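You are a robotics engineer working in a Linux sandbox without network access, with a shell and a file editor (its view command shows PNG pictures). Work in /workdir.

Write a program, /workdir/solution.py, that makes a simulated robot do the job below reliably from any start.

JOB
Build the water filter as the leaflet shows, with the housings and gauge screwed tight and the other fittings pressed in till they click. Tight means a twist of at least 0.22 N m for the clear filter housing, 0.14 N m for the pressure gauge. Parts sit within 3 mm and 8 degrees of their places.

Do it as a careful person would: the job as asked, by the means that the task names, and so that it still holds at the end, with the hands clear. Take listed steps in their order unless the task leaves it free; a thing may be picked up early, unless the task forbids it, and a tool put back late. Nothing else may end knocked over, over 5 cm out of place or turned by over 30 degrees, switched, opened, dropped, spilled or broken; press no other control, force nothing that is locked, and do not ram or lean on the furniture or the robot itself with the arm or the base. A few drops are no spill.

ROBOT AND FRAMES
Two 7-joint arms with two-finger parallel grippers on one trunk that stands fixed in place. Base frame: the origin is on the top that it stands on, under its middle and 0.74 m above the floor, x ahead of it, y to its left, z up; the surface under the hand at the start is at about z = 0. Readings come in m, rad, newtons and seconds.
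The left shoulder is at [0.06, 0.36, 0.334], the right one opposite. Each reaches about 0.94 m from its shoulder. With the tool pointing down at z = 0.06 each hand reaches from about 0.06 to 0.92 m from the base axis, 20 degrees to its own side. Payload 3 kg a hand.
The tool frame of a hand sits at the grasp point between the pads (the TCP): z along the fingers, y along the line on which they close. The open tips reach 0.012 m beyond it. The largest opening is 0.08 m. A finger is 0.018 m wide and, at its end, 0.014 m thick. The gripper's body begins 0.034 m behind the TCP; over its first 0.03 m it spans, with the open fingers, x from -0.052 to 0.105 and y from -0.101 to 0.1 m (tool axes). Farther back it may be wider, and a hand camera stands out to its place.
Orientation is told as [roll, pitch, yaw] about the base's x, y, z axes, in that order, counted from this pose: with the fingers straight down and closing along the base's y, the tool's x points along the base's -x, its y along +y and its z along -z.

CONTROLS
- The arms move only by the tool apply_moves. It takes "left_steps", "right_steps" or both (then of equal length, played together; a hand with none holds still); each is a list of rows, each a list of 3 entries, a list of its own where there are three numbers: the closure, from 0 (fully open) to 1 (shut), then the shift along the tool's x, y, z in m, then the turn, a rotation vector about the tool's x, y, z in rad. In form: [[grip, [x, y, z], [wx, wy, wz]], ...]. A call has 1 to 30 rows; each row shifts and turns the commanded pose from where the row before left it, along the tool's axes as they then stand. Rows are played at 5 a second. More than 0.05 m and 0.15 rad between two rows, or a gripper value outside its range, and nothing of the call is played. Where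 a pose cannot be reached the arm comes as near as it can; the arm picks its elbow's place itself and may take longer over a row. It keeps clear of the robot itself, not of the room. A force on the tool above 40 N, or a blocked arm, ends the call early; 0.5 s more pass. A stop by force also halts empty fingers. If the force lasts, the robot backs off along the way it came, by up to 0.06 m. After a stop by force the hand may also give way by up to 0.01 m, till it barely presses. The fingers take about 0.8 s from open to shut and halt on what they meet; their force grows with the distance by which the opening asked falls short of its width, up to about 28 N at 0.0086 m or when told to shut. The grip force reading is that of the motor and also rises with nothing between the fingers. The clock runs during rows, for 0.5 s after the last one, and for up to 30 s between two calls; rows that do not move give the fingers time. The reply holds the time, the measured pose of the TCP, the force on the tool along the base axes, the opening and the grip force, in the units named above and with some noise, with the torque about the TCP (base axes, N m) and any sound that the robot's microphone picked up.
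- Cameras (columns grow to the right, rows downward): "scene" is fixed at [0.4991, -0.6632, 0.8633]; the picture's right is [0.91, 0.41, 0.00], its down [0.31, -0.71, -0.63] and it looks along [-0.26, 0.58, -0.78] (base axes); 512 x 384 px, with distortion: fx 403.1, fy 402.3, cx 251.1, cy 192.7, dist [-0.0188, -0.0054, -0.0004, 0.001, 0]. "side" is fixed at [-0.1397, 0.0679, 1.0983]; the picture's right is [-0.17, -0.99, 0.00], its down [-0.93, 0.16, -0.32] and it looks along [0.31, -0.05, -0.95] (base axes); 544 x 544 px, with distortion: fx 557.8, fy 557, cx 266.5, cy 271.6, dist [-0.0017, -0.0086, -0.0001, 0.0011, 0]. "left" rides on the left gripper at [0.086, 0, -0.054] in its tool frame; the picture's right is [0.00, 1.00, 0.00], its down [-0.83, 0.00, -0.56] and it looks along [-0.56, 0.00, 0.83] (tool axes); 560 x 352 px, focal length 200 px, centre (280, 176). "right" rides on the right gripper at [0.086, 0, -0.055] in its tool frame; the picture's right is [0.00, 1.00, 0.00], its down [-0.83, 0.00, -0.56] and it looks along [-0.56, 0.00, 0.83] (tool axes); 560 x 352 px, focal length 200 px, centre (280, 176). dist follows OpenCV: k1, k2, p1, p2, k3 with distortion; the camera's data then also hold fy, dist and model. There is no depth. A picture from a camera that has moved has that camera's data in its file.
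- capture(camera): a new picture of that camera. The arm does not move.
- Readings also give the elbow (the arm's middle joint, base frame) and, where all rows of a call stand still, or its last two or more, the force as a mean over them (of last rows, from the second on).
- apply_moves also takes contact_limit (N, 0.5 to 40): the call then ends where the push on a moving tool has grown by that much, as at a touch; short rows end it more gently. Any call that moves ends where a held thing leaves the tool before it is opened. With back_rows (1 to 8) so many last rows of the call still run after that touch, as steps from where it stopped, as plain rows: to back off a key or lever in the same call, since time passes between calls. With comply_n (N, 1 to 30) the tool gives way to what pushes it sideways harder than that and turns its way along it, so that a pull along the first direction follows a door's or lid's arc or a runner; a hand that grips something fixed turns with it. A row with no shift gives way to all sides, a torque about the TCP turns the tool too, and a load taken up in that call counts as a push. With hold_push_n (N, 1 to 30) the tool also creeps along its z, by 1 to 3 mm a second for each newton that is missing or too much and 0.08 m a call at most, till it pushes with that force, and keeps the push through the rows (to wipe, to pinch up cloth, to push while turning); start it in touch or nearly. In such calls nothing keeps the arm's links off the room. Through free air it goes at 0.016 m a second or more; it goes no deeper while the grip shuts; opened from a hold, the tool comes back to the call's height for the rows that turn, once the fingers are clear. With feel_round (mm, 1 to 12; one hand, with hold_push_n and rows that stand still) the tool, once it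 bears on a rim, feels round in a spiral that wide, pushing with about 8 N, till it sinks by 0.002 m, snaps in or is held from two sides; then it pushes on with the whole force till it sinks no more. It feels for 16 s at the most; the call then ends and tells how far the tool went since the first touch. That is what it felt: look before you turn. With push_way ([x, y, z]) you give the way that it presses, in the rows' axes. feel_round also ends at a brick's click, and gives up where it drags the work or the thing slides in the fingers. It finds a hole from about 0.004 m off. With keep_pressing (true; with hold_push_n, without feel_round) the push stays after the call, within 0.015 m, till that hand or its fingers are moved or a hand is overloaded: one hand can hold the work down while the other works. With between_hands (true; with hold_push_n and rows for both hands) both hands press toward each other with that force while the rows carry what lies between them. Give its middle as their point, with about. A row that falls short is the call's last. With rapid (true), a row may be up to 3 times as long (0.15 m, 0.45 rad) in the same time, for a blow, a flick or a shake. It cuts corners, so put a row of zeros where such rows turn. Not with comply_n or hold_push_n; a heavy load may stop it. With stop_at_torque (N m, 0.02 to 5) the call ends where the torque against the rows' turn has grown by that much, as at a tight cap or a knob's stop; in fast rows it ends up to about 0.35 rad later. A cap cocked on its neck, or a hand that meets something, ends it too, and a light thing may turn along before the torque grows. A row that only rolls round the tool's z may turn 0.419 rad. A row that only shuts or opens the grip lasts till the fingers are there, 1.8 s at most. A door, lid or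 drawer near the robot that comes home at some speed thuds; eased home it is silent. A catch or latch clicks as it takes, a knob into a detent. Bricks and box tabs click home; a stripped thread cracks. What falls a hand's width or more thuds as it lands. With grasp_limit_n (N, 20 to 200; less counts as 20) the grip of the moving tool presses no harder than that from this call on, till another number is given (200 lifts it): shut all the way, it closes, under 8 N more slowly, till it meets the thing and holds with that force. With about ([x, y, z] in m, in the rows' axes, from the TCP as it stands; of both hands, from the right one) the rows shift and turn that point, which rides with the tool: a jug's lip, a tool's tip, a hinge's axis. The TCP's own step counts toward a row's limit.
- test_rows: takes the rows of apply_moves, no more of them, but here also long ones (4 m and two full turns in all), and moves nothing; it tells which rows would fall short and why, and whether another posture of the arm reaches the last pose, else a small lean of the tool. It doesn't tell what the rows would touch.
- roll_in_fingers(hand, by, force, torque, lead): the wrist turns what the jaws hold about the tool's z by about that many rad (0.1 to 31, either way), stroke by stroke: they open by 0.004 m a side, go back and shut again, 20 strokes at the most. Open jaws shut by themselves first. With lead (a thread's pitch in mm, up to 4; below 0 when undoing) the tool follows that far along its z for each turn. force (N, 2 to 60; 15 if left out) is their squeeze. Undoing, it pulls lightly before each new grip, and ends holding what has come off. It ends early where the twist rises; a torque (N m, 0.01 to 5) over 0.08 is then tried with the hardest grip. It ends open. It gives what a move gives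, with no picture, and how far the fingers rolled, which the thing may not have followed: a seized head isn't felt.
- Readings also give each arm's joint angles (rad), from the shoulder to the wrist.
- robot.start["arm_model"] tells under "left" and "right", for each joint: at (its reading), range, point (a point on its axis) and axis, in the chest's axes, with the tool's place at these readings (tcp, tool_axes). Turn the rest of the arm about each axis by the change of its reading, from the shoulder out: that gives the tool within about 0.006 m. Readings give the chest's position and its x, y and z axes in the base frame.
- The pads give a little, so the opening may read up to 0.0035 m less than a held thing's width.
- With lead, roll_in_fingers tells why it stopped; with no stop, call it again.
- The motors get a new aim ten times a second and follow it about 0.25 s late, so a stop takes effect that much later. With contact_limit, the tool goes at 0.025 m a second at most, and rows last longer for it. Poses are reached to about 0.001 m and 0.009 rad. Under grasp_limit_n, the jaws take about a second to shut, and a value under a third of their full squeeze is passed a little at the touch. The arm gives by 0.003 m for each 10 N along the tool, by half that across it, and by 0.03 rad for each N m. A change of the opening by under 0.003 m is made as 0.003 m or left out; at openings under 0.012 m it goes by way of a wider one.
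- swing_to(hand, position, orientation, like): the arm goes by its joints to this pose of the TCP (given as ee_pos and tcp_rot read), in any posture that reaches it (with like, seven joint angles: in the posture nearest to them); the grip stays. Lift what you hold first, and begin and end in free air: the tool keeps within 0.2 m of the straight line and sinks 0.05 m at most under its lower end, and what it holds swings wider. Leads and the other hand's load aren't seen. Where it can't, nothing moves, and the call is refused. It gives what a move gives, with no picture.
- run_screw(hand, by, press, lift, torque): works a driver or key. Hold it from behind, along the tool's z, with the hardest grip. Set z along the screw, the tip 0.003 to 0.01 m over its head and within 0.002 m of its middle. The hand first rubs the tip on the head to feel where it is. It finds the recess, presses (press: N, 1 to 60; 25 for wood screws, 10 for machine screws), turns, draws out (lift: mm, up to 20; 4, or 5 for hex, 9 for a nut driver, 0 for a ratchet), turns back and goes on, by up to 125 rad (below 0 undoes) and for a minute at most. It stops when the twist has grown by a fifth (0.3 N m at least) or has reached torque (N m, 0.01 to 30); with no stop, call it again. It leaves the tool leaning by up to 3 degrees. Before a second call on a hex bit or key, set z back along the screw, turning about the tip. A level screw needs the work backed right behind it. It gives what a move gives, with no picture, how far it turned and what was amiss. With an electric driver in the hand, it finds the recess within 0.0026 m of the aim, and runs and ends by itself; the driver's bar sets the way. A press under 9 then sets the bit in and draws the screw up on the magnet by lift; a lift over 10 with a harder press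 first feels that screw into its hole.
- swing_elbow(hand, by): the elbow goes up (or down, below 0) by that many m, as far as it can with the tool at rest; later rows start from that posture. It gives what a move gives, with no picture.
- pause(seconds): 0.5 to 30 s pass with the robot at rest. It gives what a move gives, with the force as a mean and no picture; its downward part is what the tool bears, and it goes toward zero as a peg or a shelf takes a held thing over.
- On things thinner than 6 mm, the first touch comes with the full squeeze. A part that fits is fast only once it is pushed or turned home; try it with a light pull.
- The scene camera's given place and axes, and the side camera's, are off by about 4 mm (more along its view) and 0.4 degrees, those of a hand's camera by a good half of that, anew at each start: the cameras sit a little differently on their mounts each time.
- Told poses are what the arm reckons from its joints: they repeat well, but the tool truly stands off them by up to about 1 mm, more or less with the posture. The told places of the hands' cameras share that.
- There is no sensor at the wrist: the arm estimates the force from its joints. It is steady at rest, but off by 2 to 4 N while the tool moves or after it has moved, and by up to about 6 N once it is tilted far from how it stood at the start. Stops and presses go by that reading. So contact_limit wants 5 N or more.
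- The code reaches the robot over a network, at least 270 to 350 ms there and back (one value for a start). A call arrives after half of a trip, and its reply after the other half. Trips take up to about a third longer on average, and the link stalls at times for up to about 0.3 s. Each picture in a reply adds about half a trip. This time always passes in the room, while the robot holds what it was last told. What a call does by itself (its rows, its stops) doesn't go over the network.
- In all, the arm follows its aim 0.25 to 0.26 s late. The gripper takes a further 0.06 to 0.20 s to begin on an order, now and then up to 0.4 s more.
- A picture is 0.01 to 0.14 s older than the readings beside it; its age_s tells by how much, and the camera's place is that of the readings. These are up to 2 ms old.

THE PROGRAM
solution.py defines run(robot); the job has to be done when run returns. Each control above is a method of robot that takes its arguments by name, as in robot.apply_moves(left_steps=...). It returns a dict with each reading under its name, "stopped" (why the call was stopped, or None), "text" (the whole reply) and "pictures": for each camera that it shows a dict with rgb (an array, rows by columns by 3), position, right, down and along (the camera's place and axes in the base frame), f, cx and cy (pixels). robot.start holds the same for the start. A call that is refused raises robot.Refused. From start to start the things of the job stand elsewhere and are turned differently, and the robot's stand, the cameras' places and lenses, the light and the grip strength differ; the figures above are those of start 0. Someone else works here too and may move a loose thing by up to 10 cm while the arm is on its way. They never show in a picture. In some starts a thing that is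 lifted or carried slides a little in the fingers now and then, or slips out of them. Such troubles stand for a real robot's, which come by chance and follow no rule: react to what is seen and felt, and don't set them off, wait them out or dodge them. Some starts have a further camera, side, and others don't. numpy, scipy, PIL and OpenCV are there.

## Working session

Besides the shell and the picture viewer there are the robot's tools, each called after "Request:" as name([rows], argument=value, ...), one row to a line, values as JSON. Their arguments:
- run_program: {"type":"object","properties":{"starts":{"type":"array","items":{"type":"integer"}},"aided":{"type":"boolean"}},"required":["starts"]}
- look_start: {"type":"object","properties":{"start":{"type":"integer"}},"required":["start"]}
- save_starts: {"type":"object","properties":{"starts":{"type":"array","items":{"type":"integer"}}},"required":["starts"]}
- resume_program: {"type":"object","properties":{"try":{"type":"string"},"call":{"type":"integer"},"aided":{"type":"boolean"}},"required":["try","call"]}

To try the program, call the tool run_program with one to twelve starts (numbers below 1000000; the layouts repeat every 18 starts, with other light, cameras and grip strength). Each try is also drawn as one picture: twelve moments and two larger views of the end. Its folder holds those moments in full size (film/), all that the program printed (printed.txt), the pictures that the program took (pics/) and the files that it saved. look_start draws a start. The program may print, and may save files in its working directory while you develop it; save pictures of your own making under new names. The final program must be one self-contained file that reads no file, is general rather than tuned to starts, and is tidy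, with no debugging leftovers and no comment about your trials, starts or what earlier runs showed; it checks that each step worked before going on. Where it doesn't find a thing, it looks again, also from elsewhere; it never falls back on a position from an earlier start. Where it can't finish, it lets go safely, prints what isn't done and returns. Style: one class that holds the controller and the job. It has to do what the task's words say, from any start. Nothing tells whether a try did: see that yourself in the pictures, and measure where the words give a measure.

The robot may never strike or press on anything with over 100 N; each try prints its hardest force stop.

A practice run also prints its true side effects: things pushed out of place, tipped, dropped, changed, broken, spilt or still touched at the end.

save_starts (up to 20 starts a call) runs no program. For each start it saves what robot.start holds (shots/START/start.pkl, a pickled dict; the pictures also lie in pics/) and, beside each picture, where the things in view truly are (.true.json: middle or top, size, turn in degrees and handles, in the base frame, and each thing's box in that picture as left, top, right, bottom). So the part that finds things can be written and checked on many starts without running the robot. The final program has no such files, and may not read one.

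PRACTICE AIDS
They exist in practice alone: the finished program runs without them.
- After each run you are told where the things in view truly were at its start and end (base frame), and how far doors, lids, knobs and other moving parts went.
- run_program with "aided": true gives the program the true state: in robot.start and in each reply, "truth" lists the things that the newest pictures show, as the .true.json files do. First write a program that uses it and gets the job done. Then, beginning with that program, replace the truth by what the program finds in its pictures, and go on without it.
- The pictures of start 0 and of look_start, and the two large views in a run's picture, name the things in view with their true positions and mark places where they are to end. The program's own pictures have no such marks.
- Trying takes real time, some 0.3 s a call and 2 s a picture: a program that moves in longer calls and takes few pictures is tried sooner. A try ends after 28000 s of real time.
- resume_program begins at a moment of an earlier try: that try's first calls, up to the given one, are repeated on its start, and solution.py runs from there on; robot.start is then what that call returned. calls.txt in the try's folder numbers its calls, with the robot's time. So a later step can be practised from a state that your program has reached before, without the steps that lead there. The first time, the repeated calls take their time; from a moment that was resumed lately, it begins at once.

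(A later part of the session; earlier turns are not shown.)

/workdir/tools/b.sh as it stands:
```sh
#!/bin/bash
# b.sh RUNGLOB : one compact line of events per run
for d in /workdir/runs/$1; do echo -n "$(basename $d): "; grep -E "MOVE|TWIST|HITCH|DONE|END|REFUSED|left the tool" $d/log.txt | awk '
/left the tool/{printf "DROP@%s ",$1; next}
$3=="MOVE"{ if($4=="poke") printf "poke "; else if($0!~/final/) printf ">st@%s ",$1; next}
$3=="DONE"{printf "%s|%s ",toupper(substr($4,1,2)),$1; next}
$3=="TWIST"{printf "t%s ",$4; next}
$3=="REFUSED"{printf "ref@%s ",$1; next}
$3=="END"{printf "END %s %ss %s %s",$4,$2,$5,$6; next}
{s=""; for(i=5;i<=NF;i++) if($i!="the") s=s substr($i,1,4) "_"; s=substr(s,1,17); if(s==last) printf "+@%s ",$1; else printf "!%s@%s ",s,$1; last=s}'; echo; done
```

Request:
run_program(starts=[108,126,114,127,133,134,138,139,140,141], aided=true)

```text
start 108: the program ran to its end; ended at 1466 s after 667 calls; force stops 0; side effects: none; picture: runs/023_start108/film.png
truly, at the start (base frame, m): filter base middle [0.212, -0.034, 0.029], turned -5.0 degrees; orange sealing ring middle [0.178, 0.362, 0.017], turned -87.0 degrees; cream sediment filter middle [0.305, -0.43, 0.054], turned 100.0 degrees; orange sealing ring middle [0.182, 0.278, 0.017], turned -87.0 degrees; black carbon filter middle [0.386, -0.33, 0.054], turned -176.0 degrees; orange sealing ring middle [0.187, 0.194, 0.017], turned -87.0 degrees; green mineral filter middle [0.257, -0.269, 0.054], turned 101.0 degrees; clear filter housing middle [0.342, 0.373, 0.064], turned -87.0 degrees; clear filter housing middle [0.347, 0.288, 0.064], turned -87.0 degrees; clear filter housing middle [0.322, 0.189, 0.064], turned -165.0 degrees; white inlet elbow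 middle [0.284, 0.368, 0.016], turned 63.0 degrees; pressure gauge middle [0.214, -0.356, 0.022], turned -127.0 degrees; red flush stopper middle [0.233, 0.298, 0.021], turned 48.0 degrees; blue flow knob middle [0.204, -0.182, 0.015], turned 157.0 degrees; steel filter spout middle [0.368, -0.409, 0.089], turned -90.0 degrees; water filter leaflet middle [0.522, -0.062, 0.133], turned -90.0 degrees
truly, at the end (base frame, m): filter base middle [0.209, -0.03, 0.029], turned -7.0 degrees; orange sealing ring middle [0.297, -0.017, 0.036], turned -15.0 degrees; cream sediment filter middle [0.127, 0.004, 0.083], turned -111.0 degrees; orange sealing ring middle [0.212, -0.006, 0.036], turned 23.0 degrees; black carbon filter middle [0.212, -0.006, 0.083], turned -148.0 degrees; orange sealing ring middle [0.126, 0.004, 0.036], turned 38.0 degrees; green mineral filter middle [0.297, -0.017, 0.083], turned 55.0 degrees; clear filter housing middle [0.297, -0.017, 0.094], turned -156.0 degrees; clear filter housing middle [0.212, -0.006, 0.094], turned -140.0 degrees; clear filter housing middle [0.127, 0.004, 0.094], turned -176.0 degrees; white inlet elbow middle [0.075, -0.058, 0.055], turned -6.0 degrees; pressure gauge middle [0.144, -0.066, 0.053], turned -65.0 degrees; red flush stopper middle [0.204, -0.074, 0.048], turned -16.0 degrees; blue flow knob middle [0.263, -0.081, 0.051], turned 35.0 degrees; steel filter spout middle [0.35, -0.091, 0.115], turned -6.0 degrees

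start 126: the program ran to its end; ended at 227 s after 124 calls; force stops 0; side effects: none; picture: runs/023_start126/film.png
truly, at the start (base frame, m): filter base middle [0.212, -0.034, 0.029], turned -5.0 degrees; orange sealing ring middle [0.178, 0.362, 0.017], turned -87.0 degrees; cream sediment filter middle [0.305, -0.43, 0.054], turned 100.0 degrees; orange sealing ring middle [0.183, 0.278, 0.017], turned -87.0 degrees; black carbon filter middle [0.385, -0.33, 0.054], turned -176.0 degrees; orange sealing ring middle [0.188, 0.194, 0.017], turned -87.0 degrees; green mineral filter middle [0.257, -0.27, 0.054], turned 101.0 degrees; clear filter housing middle [0.342, 0.373, 0.064], turned -87.0 degrees; clear filter housing middle [0.347, 0.287, 0.064], turned -87.0 degrees; clear filter housing middle [0.322, 0.189, 0.064], turned -165.0 degrees; white inlet elbow middle [0.284, 0.368, 0.016], turned 63.0 degrees; pressure gauge middle [0.214, -0.356, 0.022], turned -127.0 degrees; red flush stopper middle [0.233, 0.298, 0.021], turned 48.0 degrees; blue flow knob middle [0.204, -0.183, 0.015], turned 157.0 degrees; steel filter spout middle [0.368, -0.409, 0.089], turned -90.0 degrees; water filter leaflet middle [0.522, -0.063, 0.133], turned -90.0 degrees
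truly, at the end (base frame, m): filter base middle [0.212, -0.034, 0.029], turned -5.0 degrees; orange sealing ring middle [0.297, -0.007, 0.048], turned -5.0 degrees; cream sediment filter middle [0.305, -0.43, 0.054], turned 100.0 degrees; orange sealing ring middle [0.215, -0.01, 0.036], turned -105.0 degrees; black carbon filter middle [0.385, -0.33, 0.054], turned -176.0 degrees; orange sealing ring middle [0.129, -0.002, 0.036], turned -28.0 degrees; green mineral filter middle [0.257, -0.27, 0.054], turned 101.0 degrees; clear filter housing middle [0.342, 0.373, 0.064], turned -87.0 degrees; clear filter housing middle [0.347, 0.287, 0.064], turned -87.0 degrees; clear filter housing middle [0.322, 0.189, 0.064], turned -165.0 degrees; white inlet elbow middle [0.284, 0.368, 0.016], turned 63.0 degrees; pressure gauge middle [0.214, -0.356, 0.022], turned -127.0 degrees; red flush stopper middle [0.233, 0.298, 0.021], turned 48.0 degrees; blue flow knob middle [0.204, -0.183, 0.015], turned 157.0 degrees; steel filter spout middle [0.368, -0.409, 0.089], turned -90.0 degrees
Not done: ring, cream, black, green, housing, housing, housing, elbow, gauge, stopper, knob, spout (there is no way to get the ring to its place).

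start 114: the program ran to its end; ended at 1095 s after 470 calls; force stops 0; side effects: none; picture: runs/023_start114/film.png
truly, at the start (base frame, m): filter base middle [0.244, 0.075, 0.029], turned -6.0 degrees; orange sealing ring middle [0.23, 0.459, 0.017], turned -90.0 degrees; cream sediment filter middle [0.502, -0.174, 0.02], turned 87.0 degrees; orange sealing ring middle [0.23, 0.375, 0.017], turned -90.0 degrees; black carbon filter middle [0.277, -0.339, 0.054], turned -150.0 degrees; orange sealing ring middle [0.23, 0.291, 0.017], turned -90.0 degrees; green mineral filter middle [0.352, -0.24, 0.054], turned -63.0 degrees; clear filter housing middle [0.513, 0.519, 0.028], turned 110.0 degrees; clear filter housing middle [0.316, 0.275, 0.064], turned -150.0 degrees; clear filter housing middle [0.416, 0.152, 0.028], turned -136.0 degrees; white inlet elbow middle [0.376, 0.458, 0.016], turned 84.0 degrees; pressure gauge middle [0.21, -0.207, 0.025], turned -8.0 degrees; red flush stopper middle [0.313, 0.376, 0.021], turned -70.0 degrees; blue flow knob middle [0.182, -0.078, 0.011], turned -85.0 degrees; steel filter spout middle [0.407, -0.311, 0.089], turned -90.0 degrees; water filter leaflet middle [0.587, 0.106, 0.133], turned -91.0 degrees
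truly, at the end (base frame, m): filter base middle [0.245, 0.076, 0.029], turned -6.0 degrees; orange sealing ring middle [0.162, 0.109, 0.036], turned 106.0 degrees; cream sediment filter middle [0.163, 0.109, 0.083], turned 0.0 degrees; orange sealing ring middle [0.248, 0.101, 0.036], turned -172.0 degrees; black carbon filter middle [0.248, 0.1, 0.083], turned 150.0 degrees; orange sealing ring middle [0.334, 0.091, 0.036], turned -52.0 degrees; green mineral filter middle [0.334, 0.092, 0.083], turned 72.0 degrees; clear filter housing middle [0.248, 0.1, 0.094], turned -118.0 degrees; clear filter housing middle [0.162, 0.109, 0.094], turned -37.0 degrees; clear filter housing middle [0.333, 0.092, 0.094], turned 53.0 degrees; white inlet elbow middle [0.112, 0.046, 0.055], turned -5.0 degrees; pressure gauge middle [0.181, 0.039, 0.053], turned -143.0 degrees; red flush stopper middle [0.241, 0.033, 0.048], turned -175.0 degrees; blue flow knob middle [0.301, 0.027, 0.051], turned -100.0 degrees; steel filter spout middle [0.387, 0.017, 0.115], turned -7.0 degrees

start 127: the program ran to its end; ended at 1200 s after 502 calls; force stops 1, the hardest at 40 N; side effects: none; picture: runs/023_start127/film.png
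truly, at the start (base frame, m): filter base middle [0.325, 0.104, 0.029], turned -4.0 degrees; orange sealing ring middle [0.275, 0.515, 0.017], turned -94.0 degrees; cream sediment filter middle [0.483, -0.013, 0.02], turned -11.0 degrees; orange sealing ring middle [0.269, 0.431, 0.017], turned -94.0 degrees; black carbon filter middle [0.396, -0.26, 0.054], turned 72.0 degrees; orange sealing ring middle [0.263, 0.347, 0.017], turned -94.0 degrees; green mineral filter middle [0.253, -0.287, 0.054], turned -46.0 degrees; clear filter housing middle [0.44, 0.505, 0.064], turned -94.0 degrees; clear filter housing middle [0.353, 0.226, 0.039], turned 151.0 degrees; clear filter housing middle [0.443, 0.297, 0.064], turned -121.0 degrees; white inlet elbow middle [0.383, 0.534, 0.016], turned 30.0 degrees; pressure gauge middle [0.263, -0.181, 0.025], turned -85.0 degrees; red flush stopper middle [0.367, 0.411, 0.021], turned -142.0 degrees; blue flow knob middle [0.278, -0.064, 0.019], turned 44.0 degrees; steel filter spout middle [0.456, -0.276, 0.089], turned -96.0 degrees; water filter leaflet middle [0.614, 0.182, 0.133], turned -93.0 degrees
truly, at the end (base frame, m): filter base middle [0.326, 0.105, 0.029], turned -3.0 degrees; orange sealing ring middle [0.242, 0.134, 0.036], turned 177.0 degrees; cream sediment filter middle [0.242, 0.134, 0.083], turned -104.0 degrees; orange sealing ring middle [0.327, 0.128, 0.036], turned -155.0 degrees; black carbon filter middle [0.327, 0.129, 0.083], turned -92.0 degrees; orange sealing ring middle [0.414, 0.124, 0.036], turned -45.0 degrees; green mineral filter middle [0.414, 0.124, 0.083], turned -61.0 degrees; clear filter housing middle [0.241, 0.134, 0.094], turned -162.0 degrees; clear filter housing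 middle [0.413, 0.124, 0.094], turned -42.0 degrees; clear filter housing middle [0.327, 0.129, 0.094], turned -159.0 degrees; white inlet elbow middle [0.194, 0.069, 0.055], turned -3.0 degrees; pressure gauge middle [0.263, 0.065, 0.053], turned 171.0 degrees; red flush stopper middle [0.323, 0.061, 0.048], turned 129.0 degrees; blue flow knob middle [0.383, 0.058, 0.051], turned 44.0 degrees; steel filter spout middle [0.47, 0.052, 0.115], turned -4.0 degrees

start 133: the program ran to its end; ended at 167 s after 79 calls; force stops 0; side effects: none; picture: runs/023_start133/film.png
truly, at the start (base frame, m): filter base middle [0.361, -0.082, 0.029], turned -91.0 degrees; orange sealing ring middle [0.265, 0.31, 0.017], turned -91.0 degrees; cream sediment filter middle [0.295, -0.476, 0.054], turned -127.0 degrees; orange sealing ring middle [0.264, 0.226, 0.017], turned -91.0 degrees; black carbon filter middle [0.344, -0.406, 0.054], turned -179.0 degrees; orange sealing ring middle [0.263, 0.142, 0.017], turned -91.0 degrees; green mineral filter middle [0.431, -0.34, 0.054], turned -3.0 degrees; clear filter housing middle [0.43, 0.309, 0.064], turned -91.0 degrees; clear filter housing middle [0.452, 0.208, 0.064], turned 147.0 degrees; clear filter housing middle [0.359, 0.339, 0.064], turned 2.0 degrees; white inlet elbow middle [0.357, 0.122, 0.016], turned -6.0 degrees; pressure gauge middle [0.252, -0.392, 0.027], turned -94.0 degrees; red flush stopper middle [0.355, 0.155, 0.021], turned 177.0 degrees; blue flow knob middle [0.258, -0.314, 0.019], turned -94.0 degrees; steel filter spout middle [0.418, -0.48, 0.089], turned -94.0 degrees; water filter leaflet middle [0.624, -0.073, 0.133], turned -89.0 degrees
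truly, at the end (base frame, m): filter base middle [0.361, -0.082, 0.029], turned -91.0 degrees; orange sealing ring middle [0.265, 0.31, 0.017], turned -91.0 degrees; cream sediment filter middle [0.295, -0.476, 0.054], turned -127.0 degrees; orange sealing ring middle [0.264, 0.226, 0.017], turned -91.0 degrees; black carbon filter middle [0.344, -0.406, 0.054], turned -179.0 degrees; orange sealing ring middle [0.263, 0.142, 0.017], turned -91.0 degrees; green mineral filter middle [0.431, -0.34, 0.054], turned -3.0 degrees; clear filter housing middle [0.43, 0.309, 0.064], turned -91.0 degrees; clear filter housing middle [0.452, 0.208, 0.064], turned 147.0 degrees; clear filter housing middle [0.359, 0.339, 0.064], turned 2.0 degrees; white inlet elbow middle [0.357, 0.122, 0.016], turned -6.0 degrees; pressure gauge middle [0.252, -0.392, 0.027], turned -94.0 degrees; red flush stopper middle [0.355, 0.155, 0.021], turned 177.0 degrees; blue flow knob middle [0.258, -0.314, 0.019], turned -94.0 degrees; steel filter spout middle [0.418, -0.48, 0.089], turned -94.0 degrees
Not done: ring, ring, ring, cream, black, green, housing, housing, housing, elbow, gauge, stopper, knob, spout (the cream is nowhere to be seen).

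start 134: the program ran to its end; ended at 1060 s after 469 calls; force stops 0; side effects: none; picture: runs/023_start134/film.png
truly, at the start (base frame, m): filter base middle [0.335, 0.011, 0.029], turned 166.0 degrees; orange sealing ring middle [0.277, 0.399, 0.017], turned -87.0 degrees; cream sediment filter middle [0.468, -0.193, 0.054], turned 83.0 degrees; orange sealing ring middle [0.281, 0.316, 0.017], turned -87.0 degrees; black carbon filter middle [0.389, -0.226, 0.054], turned 63.0 degrees; orange sealing ring middle [0.285, 0.232, 0.017], turned -87.0 degrees; green mineral filter middle [0.335, -0.371, 0.054], turned 4.0 degrees; clear filter housing middle [0.449, 0.515, 0.028], turned 176.0 degrees; clear filter housing middle [0.482, 0.317, 0.064], turned 156.0 degrees; clear filter housing middle [0.492, 0.132, 0.028], turned -170.0 degrees; white inlet elbow middle [0.391, 0.187, 0.012], turned -146.0 degrees; pressure gauge middle [0.268, -0.259, 0.027], turned -104.0 degrees; red flush stopper middle [0.379, 0.249, 0.021], turned 91.0 degrees; blue flow knob middle [0.247, -0.191, 0.019], turned -60.0 degrees; steel filter spout middle [0.418, -0.374, 0.089], turned -104.0 degrees; water filter leaflet middle [0.634, -0.038, 0.133], turned -89.0 degrees
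truly, at the end (base frame, m): filter base middle [0.333, 0.011, 0.029], turned 165.0 degrees; orange sealing ring middle [0.326, -0.013, 0.036], turned 122.0 degrees; cream sediment filter middle [0.41, -0.034, 0.083], turned 113.0 degrees; orange sealing ring middle [0.244, 0.01, 0.036], turned -88.0 degrees; black carbon filter middle [0.326, -0.012, 0.083], turned 108.0 degrees; orange sealing ring middle [0.41, -0.034, 0.036], turned -42.0 degrees; green mineral filter middle [0.244, 0.01, 0.083], turned -102.0 degrees; clear filter housing middle [0.327, -0.012, 0.094], turned 151.0 degrees; clear filter housing middle [0.41, -0.034, 0.094], turned 103.0 degrees; clear filter housing middle [0.244, 0.01, 0.094], turned 154.0 degrees; white inlet elbow middle [0.47, 0.02, 0.055], turned 166.0 degrees; pressure gauge middle [0.402, 0.038, 0.053], turned -44.0 degrees; red flush stopper middle [0.344, 0.054, 0.048], turned -148.0 degrees; blue flow knob middle [0.286, 0.069, 0.051], turned -13.0 degrees; steel filter spout middle [0.202, 0.091, 0.115], turned 166.0 degrees

start 138: the program ran to its end; ended at 1069 s after 457 calls; force stops 1, the hardest at 40 N; side effects: none; picture: runs/023_start138/film.png
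truly, at the start (base frame, m): filter base middle [0.322, -0.004, 0.029], turned -176.0 degrees; orange sealing ring middle [0.279, 0.356, 0.017], turned -94.0 degrees; cream sediment filter middle [0.445, -0.236, 0.054], turned 78.0 degrees; orange sealing ring middle [0.273, 0.272, 0.017], turned -94.0 degrees; black carbon filter middle [0.38, -0.446, 0.054], turned 27.0 degrees; orange sealing ring middle [0.267, 0.189, 0.017], turned -94.0 degrees; green mineral filter middle [0.299, -0.528, 0.02], turned 177.0 degrees; clear filter housing middle [0.542, 0.419, 0.028], turned 130.0 degrees; clear filter housing middle [0.471, 0.273, 0.064], turned -88.0 degrees; clear filter housing middle [0.459, 0.151, 0.064], turned 38.0 degrees; white inlet elbow middle [0.379, 0.343, 0.016], turned -118.0 degrees; pressure gauge middle [0.25, -0.335, 0.025], turned 33.0 degrees; red flush stopper middle [0.345, 0.179, 0.016], turned 176.0 degrees; blue flow knob middle [0.238, -0.229, 0.019], turned -53.0 degrees; steel filter spout middle [0.443, -0.427, 0.089], turned -93.0 degrees; water filter leaflet middle [0.619, -0.055, 0.133], turned -89.0 degrees
truly, at the end (base frame, m): filter base middle [0.321, -0.004, 0.029], turned -176.0 degrees; orange sealing ring middle [0.236, -0.033, 0.036], turned 163.0 degrees; cream sediment filter middle [0.408, -0.022, 0.083], turned 74.0 degrees; orange sealing ring middle [0.322, -0.028, 0.036], turned 24.0 degrees; black carbon filter middle [0.323, -0.027, 0.083], turned -93.0 degrees; orange sealing ring middle [0.407, -0.022, 0.036], turned -50.0 degrees; green mineral filter middle [0.237, -0.033, 0.083], turned 164.0 degrees; clear filter housing middle [0.236, -0.033, 0.094], turned 35.0 degrees; clear filter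 housing middle [0.322, -0.028, 0.094], turned -152.0 degrees; clear filter housing middle [0.408, -0.022, 0.094], turned 13.0 degrees; white inlet elbow middle [0.447, 0.048, 0.055], turned -176.0 degrees; pressure gauge middle [0.378, 0.044, 0.053], turned 109.0 degrees; red flush stopper middle [0.318, 0.04, 0.048], turned -123.0 degrees; blue flow knob middle [0.258, 0.036, 0.051], turned 37.0 degrees; steel filter spout middle [0.171, 0.03, 0.115], turned -175.0 degrees

start 139: the program ran to its end; ended at 985 s after 436 calls; force stops 0; side effects: none; picture: runs/023_start139/film.png
truly, at the start (base frame, m): filter base middle [0.32, 0.118, 0.029], turned 160.0 degrees; orange sealing ring middle [0.28, 0.509, 0.017], turned -90.0 degrees; cream sediment filter middle [0.391, -0.261, 0.054], turned 9.0 degrees; orange sealing ring middle [0.28, 0.425, 0.017], turned -90.0 degrees; black carbon filter middle [0.415, -0.163, 0.054], turned -31.0 degrees; orange sealing ring middle [0.28, 0.341, 0.017], turned -90.0 degrees; green mineral filter middle [0.485, -0.181, 0.054], turned -68.0 degrees; clear filter housing middle [0.445, 0.511, 0.064], turned -90.0 degrees; clear filter housing middle [0.407, 0.433, 0.064], turned 114.0 degrees; clear filter housing middle [0.36, 0.319, 0.064], turned 171.0 degrees; white inlet elbow middle [0.391, 0.527, 0.016], turned -84.0 degrees; pressure gauge middle [0.274, -0.178, 0.025], turned -173.0 degrees; red flush stopper middle [0.36, 0.373, 0.024], turned -90.0 degrees; blue flow knob middle [0.253, -0.112, 0.017], turned 102.0 degrees; steel filter spout middle [0.483, -0.274, 0.089], turned -88.0 degrees; water filter leaflet middle [0.618, 0.157, 0.133], turned -88.0 degrees
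truly, at the end (base frame, m): filter base middle [0.32, 0.117, 0.029], turned 160.0 degrees; orange sealing ring middle [0.392, 0.065, 0.036], turned 71.0 degrees; cream sediment filter middle [0.394, 0.065, 0.083], turned -111.0 degrees; orange sealing ring middle [0.313, 0.094, 0.036], turned 176.0 degrees; black carbon filter middle [0.312, 0.095, 0.083], turned 74.0 degrees; orange sealing ring middle [0.232, 0.123, 0.036], turned 53.0 degrees; green mineral filter middle [0.231, 0.124, 0.083], turned -7.0 degrees; clear filter housing middle [0.393, 0.065, 0.094], turned -158.0 degrees; clear filter housing middle [0.312, 0.094, 0.094], turned 47.0 degrees; clear filter housing middle [0.231, 0.123, 0.094], turned 118.0 degrees; white inlet elbow middle [0.457, 0.114, 0.055], turned 160.0 degrees; pressure gauge middle [0.392, 0.138, 0.053], turned -158.0 degrees; red flush stopper middle [0.335, 0.158, 0.048], turned -29.0 degrees; blue flow knob middle [0.279, 0.178, 0.051], turned 176.0 degrees; steel filter spout middle [0.197, 0.207, 0.115], turned 161.0 degrees

start 140: the program ran to its end; ended at 187 s after 81 calls; force stops 0; side effects: none; picture: runs/023_start140/film.png
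truly, at the start (base frame, m): filter base middle [0.324, -0.014, 0.029], turned -159.0 degrees; orange sealing ring middle [0.28, 0.359, 0.017], turned -90.0 degrees; cream sediment filter middle [0.263, -0.447, 0.054], turned 52.0 degrees; orange sealing ring middle [0.28, 0.275, 0.017], turned -90.0 degrees; black carbon filter middle [0.48, -0.317, 0.054], turned 149.0 degrees; orange sealing ring middle [0.28, 0.191, 0.017], turned -90.0 degrees; green mineral filter middle [0.396, -0.315, 0.054], turned 4.0 degrees; clear filter housing middle [0.45, 0.469, 0.028], turned -177.0 degrees; clear filter housing middle [0.37, 0.156, 0.064], turned 6.0 degrees; clear filter housing middle [0.472, 0.182, 0.064], turned -38.0 degrees; white inlet elbow middle [0.496, 0.289, 0.012], turned 55.0 degrees; pressure gauge middle [0.248, -0.309, 0.025], turned -67.0 degrees; red flush stopper middle [0.4, 0.293, 0.021], turned -93.0 degrees; blue flow knob middle [0.227, -0.215, 0.015], turned -152.0 degrees; steel filter spout middle [0.453, -0.407, 0.089], turned -90.0 degrees; water filter leaflet middle [0.638, -0.036, 0.133], turned -89.0 degrees
truly, at the end (base frame, m): filter base middle [0.324, -0.014, 0.029], turned -159.0 degrees; orange sealing ring middle [0.28, 0.359, 0.017], turned -90.0 degrees; cream sediment filter middle [0.263, -0.447, 0.054], turned 52.0 degrees; orange sealing ring middle [0.28, 0.275, 0.017], turned -90.0 degrees; black carbon filter middle [0.48, -0.317, 0.054], turned 149.0 degrees; orange sealing ring middle [0.28, 0.191, 0.017], turned -90.0 degrees; green mineral filter middle [0.396, -0.315, 0.054], turned 4.0 degrees; clear filter housing middle [0.45, 0.469, 0.028], turned -177.0 degrees; clear filter housing middle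 [0.37, 0.156, 0.064], turned 6.0 degrees; clear filter housing middle [0.472, 0.182, 0.064], turned -38.0 degrees; white inlet elbow middle [0.496, 0.289, 0.012], turned 55.0 degrees; pressure gauge middle [0.248, -0.309, 0.025], turned -67.0 degrees; red flush stopper middle [0.4, 0.293, 0.021], turned -93.0 degrees; blue flow knob middle [0.227, -0.215, 0.015], turned -152.0 degrees; steel filter spout middle [0.453, -0.407, 0.089], turned -90.0 degrees
Not done: ring, ring, ring, cream, black, green, housing, housing, housing, elbow, gauge, stopper, knob, spout (the cream is nowhere to be seen).

start 141: the program ran to its end; ended at 1061 s after 460 calls; force stops 0; side effects: none; picture: runs/023_start141/film.png
truly, at the start (base frame, m): filter base middle [0.306, -0.054, 0.029], turned 9.0 degrees; orange sealing ring middle [0.23, 0.359, 0.017], turned -90.0 degrees; cream sediment filter middle [0.341, -0.397, 0.054], turned 90.0 degrees; orange sealing ring middle [0.23, 0.275, 0.017], turned -90.0 degrees; black carbon filter middle [0.394, -0.25, 0.054], turned 26.0 degrees; orange sealing ring middle [0.23, 0.191, 0.017], turned -90.0 degrees; green mineral filter middle [0.434, -0.323, 0.054], turned -136.0 degrees; clear filter housing middle [0.476, 0.446, 0.028], turned 138.0 degrees; clear filter housing middle [0.508, 0.31, 0.028], turned 90.0 degrees; clear filter housing middle [0.422, 0.185, 0.064], turned -20.0 degrees; white inlet elbow middle [0.379, 0.33, 0.016], turned 45.0 degrees; pressure gauge middle [0.217, -0.313, 0.025], turned -60.0 degrees; red flush stopper middle [0.319, 0.188, 0.021], turned 120.0 degrees; blue flow knob middle [0.227, -0.191, 0.011], turned -122.0 degrees; steel filter spout middle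 [0.403, -0.425, 0.089], turned -92.0 degrees; water filter leaflet middle [0.59, -0.069, 0.133], turned -89.0 degrees
truly, at the end (base frame, m): filter base middle [0.306, -0.053, 0.029], turned 9.0 degrees; orange sealing ring middle [0.386, -0.015, 0.036], turned -37.0 degrees; cream sediment filter middle [0.218, -0.044, 0.083], turned -90.0 degrees; orange sealing ring middle [0.302, -0.029, 0.036], turned -17.0 degrees; black carbon filter middle [0.302, -0.029, 0.083], turned -4.0 degrees; orange sealing ring middle [0.216, -0.043, 0.036], turned -33.0 degrees; green mineral filter middle [0.387, -0.014, 0.083], turned -120.0 degrees; clear filter housing middle [0.302, -0.029, 0.094], turned 175.0 degrees; clear filter housing middle [0.387, -0.015, 0.094], turned -171.0 degrees; clear filter housing middle [0.217, -0.043, 0.094], turned -54.0 degrees; white inlet elbow middle [0.185, -0.118, 0.055], turned 11.0 degrees; pressure gauge middle [0.254, -0.106, 0.053], turned -134.0 degrees; red flush stopper middle [0.313, -0.096, 0.048], turned 89.0 degrees; blue flow knob middle [0.372, -0.086, 0.051], turned -137.0 degrees; steel filter spout middle [0.458, -0.072, 0.115], turned 10.0 degrees
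```

```bash
cd /workdir/tools; ./b.sh "023*" | cut -c1-900; grep -h "search cream" ../runs/023_start1{33,40}/log.txt | cut -c1-120
```

```text
023_start108: poke RI|63 RI|88 !ring_need_anot_st@102 !ring_is_not_wher_@116 RI|144 CR|162 BL|178 GR|197 t0.40 HO|233 t0.39 HO|273 t0.38 HO|314 >st@314 ref@326 >st@335 !elbo_need_anot_st@348 >st@348 >st@354 ref@380 EL|387 >st@387 t0.56 GA|506 ST|526 >st@526 DROP@555 !knob_slip_out_of_@555 poke !knob_is_not_wher_@572 poke +@587 poke +@602 poke +@617 KN|648 SP|665 END 14 1466.1s cpu109 real2991
023_start114: RI|53 !ring_need_anot_st@68 poke RI|87 RI|108 !crea_is_not_wher_@129 CR|139 BL|156 GR|172 t0.51 HO|209 t0.55 HO|251 t0.51 HO|288 >st@288 !elbo_need_anot_st@321 >st@321 ref@338 EL|347 t0.46 GA|413 ST|432 KN|450 SP|468 END 14 1094.6s cpu76 real2388
023_start126: RI|58 poke RI|85 !ring_need_anot_st@101 !ring_is_not_wher_@117 !ther_is_no_way_to@123 END 2 226.3s cpu37 real373
023_start127: RI|47 poke RI|77 RI|98 CR|116 BL|135 GR|151 t0.59 HO|188 t0.51 HO|228 >st@228 !hous_need_anot_st@244 >st@244 +@247 >st@247 +@251 >st@251 +@254 >st@254 +@258 >st@258 +@261 >st@261 !hous_is_not_wher_@275 t0.41 HO|324 >st@324 !elbo_is_not_wher_@328 >st@336 +@339 >st@347 ref@357 EL|382 t0.93 GA|447 ST|464 KN|481 SP|500 END 14 1200.0s cpu122 real2506
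023_start133: !crea_is_nowh_to_b@78 END 0 167.0s cpu45 real251
023_start134: RI|47 RI|71 poke RI|98 CR|118 BL|137 GR|153 t0.39 HO|194 t0.60 HO|245 >st@245 t0.50 HO|302 >st@302 EL|336 t0.71 GA|413 ST|432 KN|449 SP|467 END 14 1059.6s cpu53 real2371
023_start138: poke RI|56 RI|75 RI|100 !crea_need_anot_st@112 CR|119 BL|135 GR|151 t0.19 t0.77 HO|197 t0.64 HO|238 t0.62 HO|279 >st@279 !fing_did_not_get_@289 >st@297 EL|333 t0.35 GA|400 ST|419 KN|436 SP|455 END 14 1069.2s cpu81 real2411
023_start139: RI|46 RI|71 poke RI|100 CR|122 BL|141 GR|157 t0.54 HO|202 t0.53 HO|243 t0.52 HO|279 >st@279 ref@291 EL|315 t0.66 GA|379 ST|397 KN|415 SP|434 END 14 984.5s cpu58 real2189
023_start140: !crea_is_nowh_to_b@80 END 0 186.9s cpu45 real283
023_start141: poke RI|56 RI|77 RI|96 ref@112 CR|120 BL|136 GR|155 t0.59 HO|196 t0.48 HO|237 t0.46 HO|278 >st@278 !elbo_need_anot_st@294 >st@294 +@299 >st@299 EL|324 t0.35 GA|404 ST|422 KN|440 SP|458 END 14 1060.7s cpu66 real2336
  28   41.5   search cream s0.49 f0.20 [442.7 -644.2 24.3] err[147.7 -168.2 -29.7] tilt 82.6/0
  28   41.5   search cream s0.49 f0.30 [297.7 -564.6 24.8] err[2.7 -88.6 -29.2] tilt 91.4/0
  35   71.2   search cream s0.46 f0.33 [294.2 -651.8 34.5] err[-0.8 -175.8 -19.5] tilt 88.8/0
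  39   77.5   search cream s0.43 f0.25 [233.4 -692.3 20.2] err[-61.6 -216.3 -33.8] tilt 91.6/0
  43   85.0   search cream s0.34 f0.24 [435.5 -629.1 31.2] err[140.5 -153.1 -22.8] tilt 93.0/0
  48   99.0   search cream s0.44 f0.36 [390.7 -157.3 87.3] err[95.7 318.7 33.3] tilt 21.9/0
  53  111.8   search cream s0.44 f0.37 [557.2 -262.9 45.9] err[262.2 213.1 -8.1] tilt 149.8/0
  57  120.0   search cream s0.38 f0.23 [291.4 -581.4 16.2] err[-3.6 -105.4 -37.8] tilt 89.3/0
  61  127.0   search cream s0.48 f0.36 [548.6 -197.4 40.6] err[253.6 278.6 -13.4] tilt 104.6/0
  65  134.6   search cream s0.47 f0.62 [361.1 435.2 43.9] err[66.1 911.2 -10.1] tilt 2.8/0
  70  146.1   search cream s0.38 f0.21 [291.6 -582.0 18.0] err[-3.4 -106.0 -36.0] tilt 89.2/0
  74  154.5   search cream s0.47 f0.41 [39.5 485.4 34.9] err[-255.5 961.4 -19.1] tilt 93.4/0
  78  162.7   search cream s0.38 f0.24 [284.6 -693.2 16.3] err[-10.4 -217.2 -37.7] tilt 89.5/0
  28   45.0   search cream s0.45 f0.28 [446.5 -510.7 30.6] err[183.5 -63.7 -23.4] tilt 91.5/0
  28   45.0   search cream s0.43 f0.25 [395.5 -503.6 19.4] err[132.5 -56.6 -34.6] tilt 87.9/0
  35   75.8   search cream s0.40 f0.32 [445.1 -556.8 49.8] err[182.1 -109.8 -4.2] tilt 36.4/0
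  39   82.3   search cream s0.30 f0.23 [433.2 -470.1 23.1] err[170.2 -23.1 -30.9] tilt 99.5/0
  43   90.0   search cream s0.42 f0.24 [45.6 -636.3 44.1] err[-217.4 -189.3 -9.9] tilt 76.8/0
  47   97.9   search cream s0.35 f0.21 [439.7 -515.9 25.8] err[176.7 -68.9 -28.2] tilt 86.9/0
  52  112.1   search cream s0.48 f0.47 [40.5 -156.1 32.2] err[-222.5 290.9 -21.8] tilt 91.9/0
  57  124.6   search cream s0.59 f0.61 [631.8 235.3 29.1] err[368.8 682.3 -24.9] tilt 97.6/0
  62  135.7   search cream s0.39 f0.37 [1.6 123.9 44.1] err[-261.4 570.9 -9.9] tilt 118.7/0
  66  144.0   search cream s0.46 f0.36 [594.1 198.2 56.9] err[331.1 645.2 2.9] tilt 41.8/0
  71  157.3   search cream s0.36 f0.24 [441.6 -502.7 21.2] err[178.6 -55.7 -32.8] tilt 93.6/0
  76  172.2   search cream s0.35 f0.38 [273.0 679.0 41.3] err[10.0 1126.0 -12.7] tilt 123.7/0
  80  182.5   search cream s0.36 f0.40 [241.7 691.2 67.4] err[-21.3 1138.2 13.4] tilt 26.7/0
```

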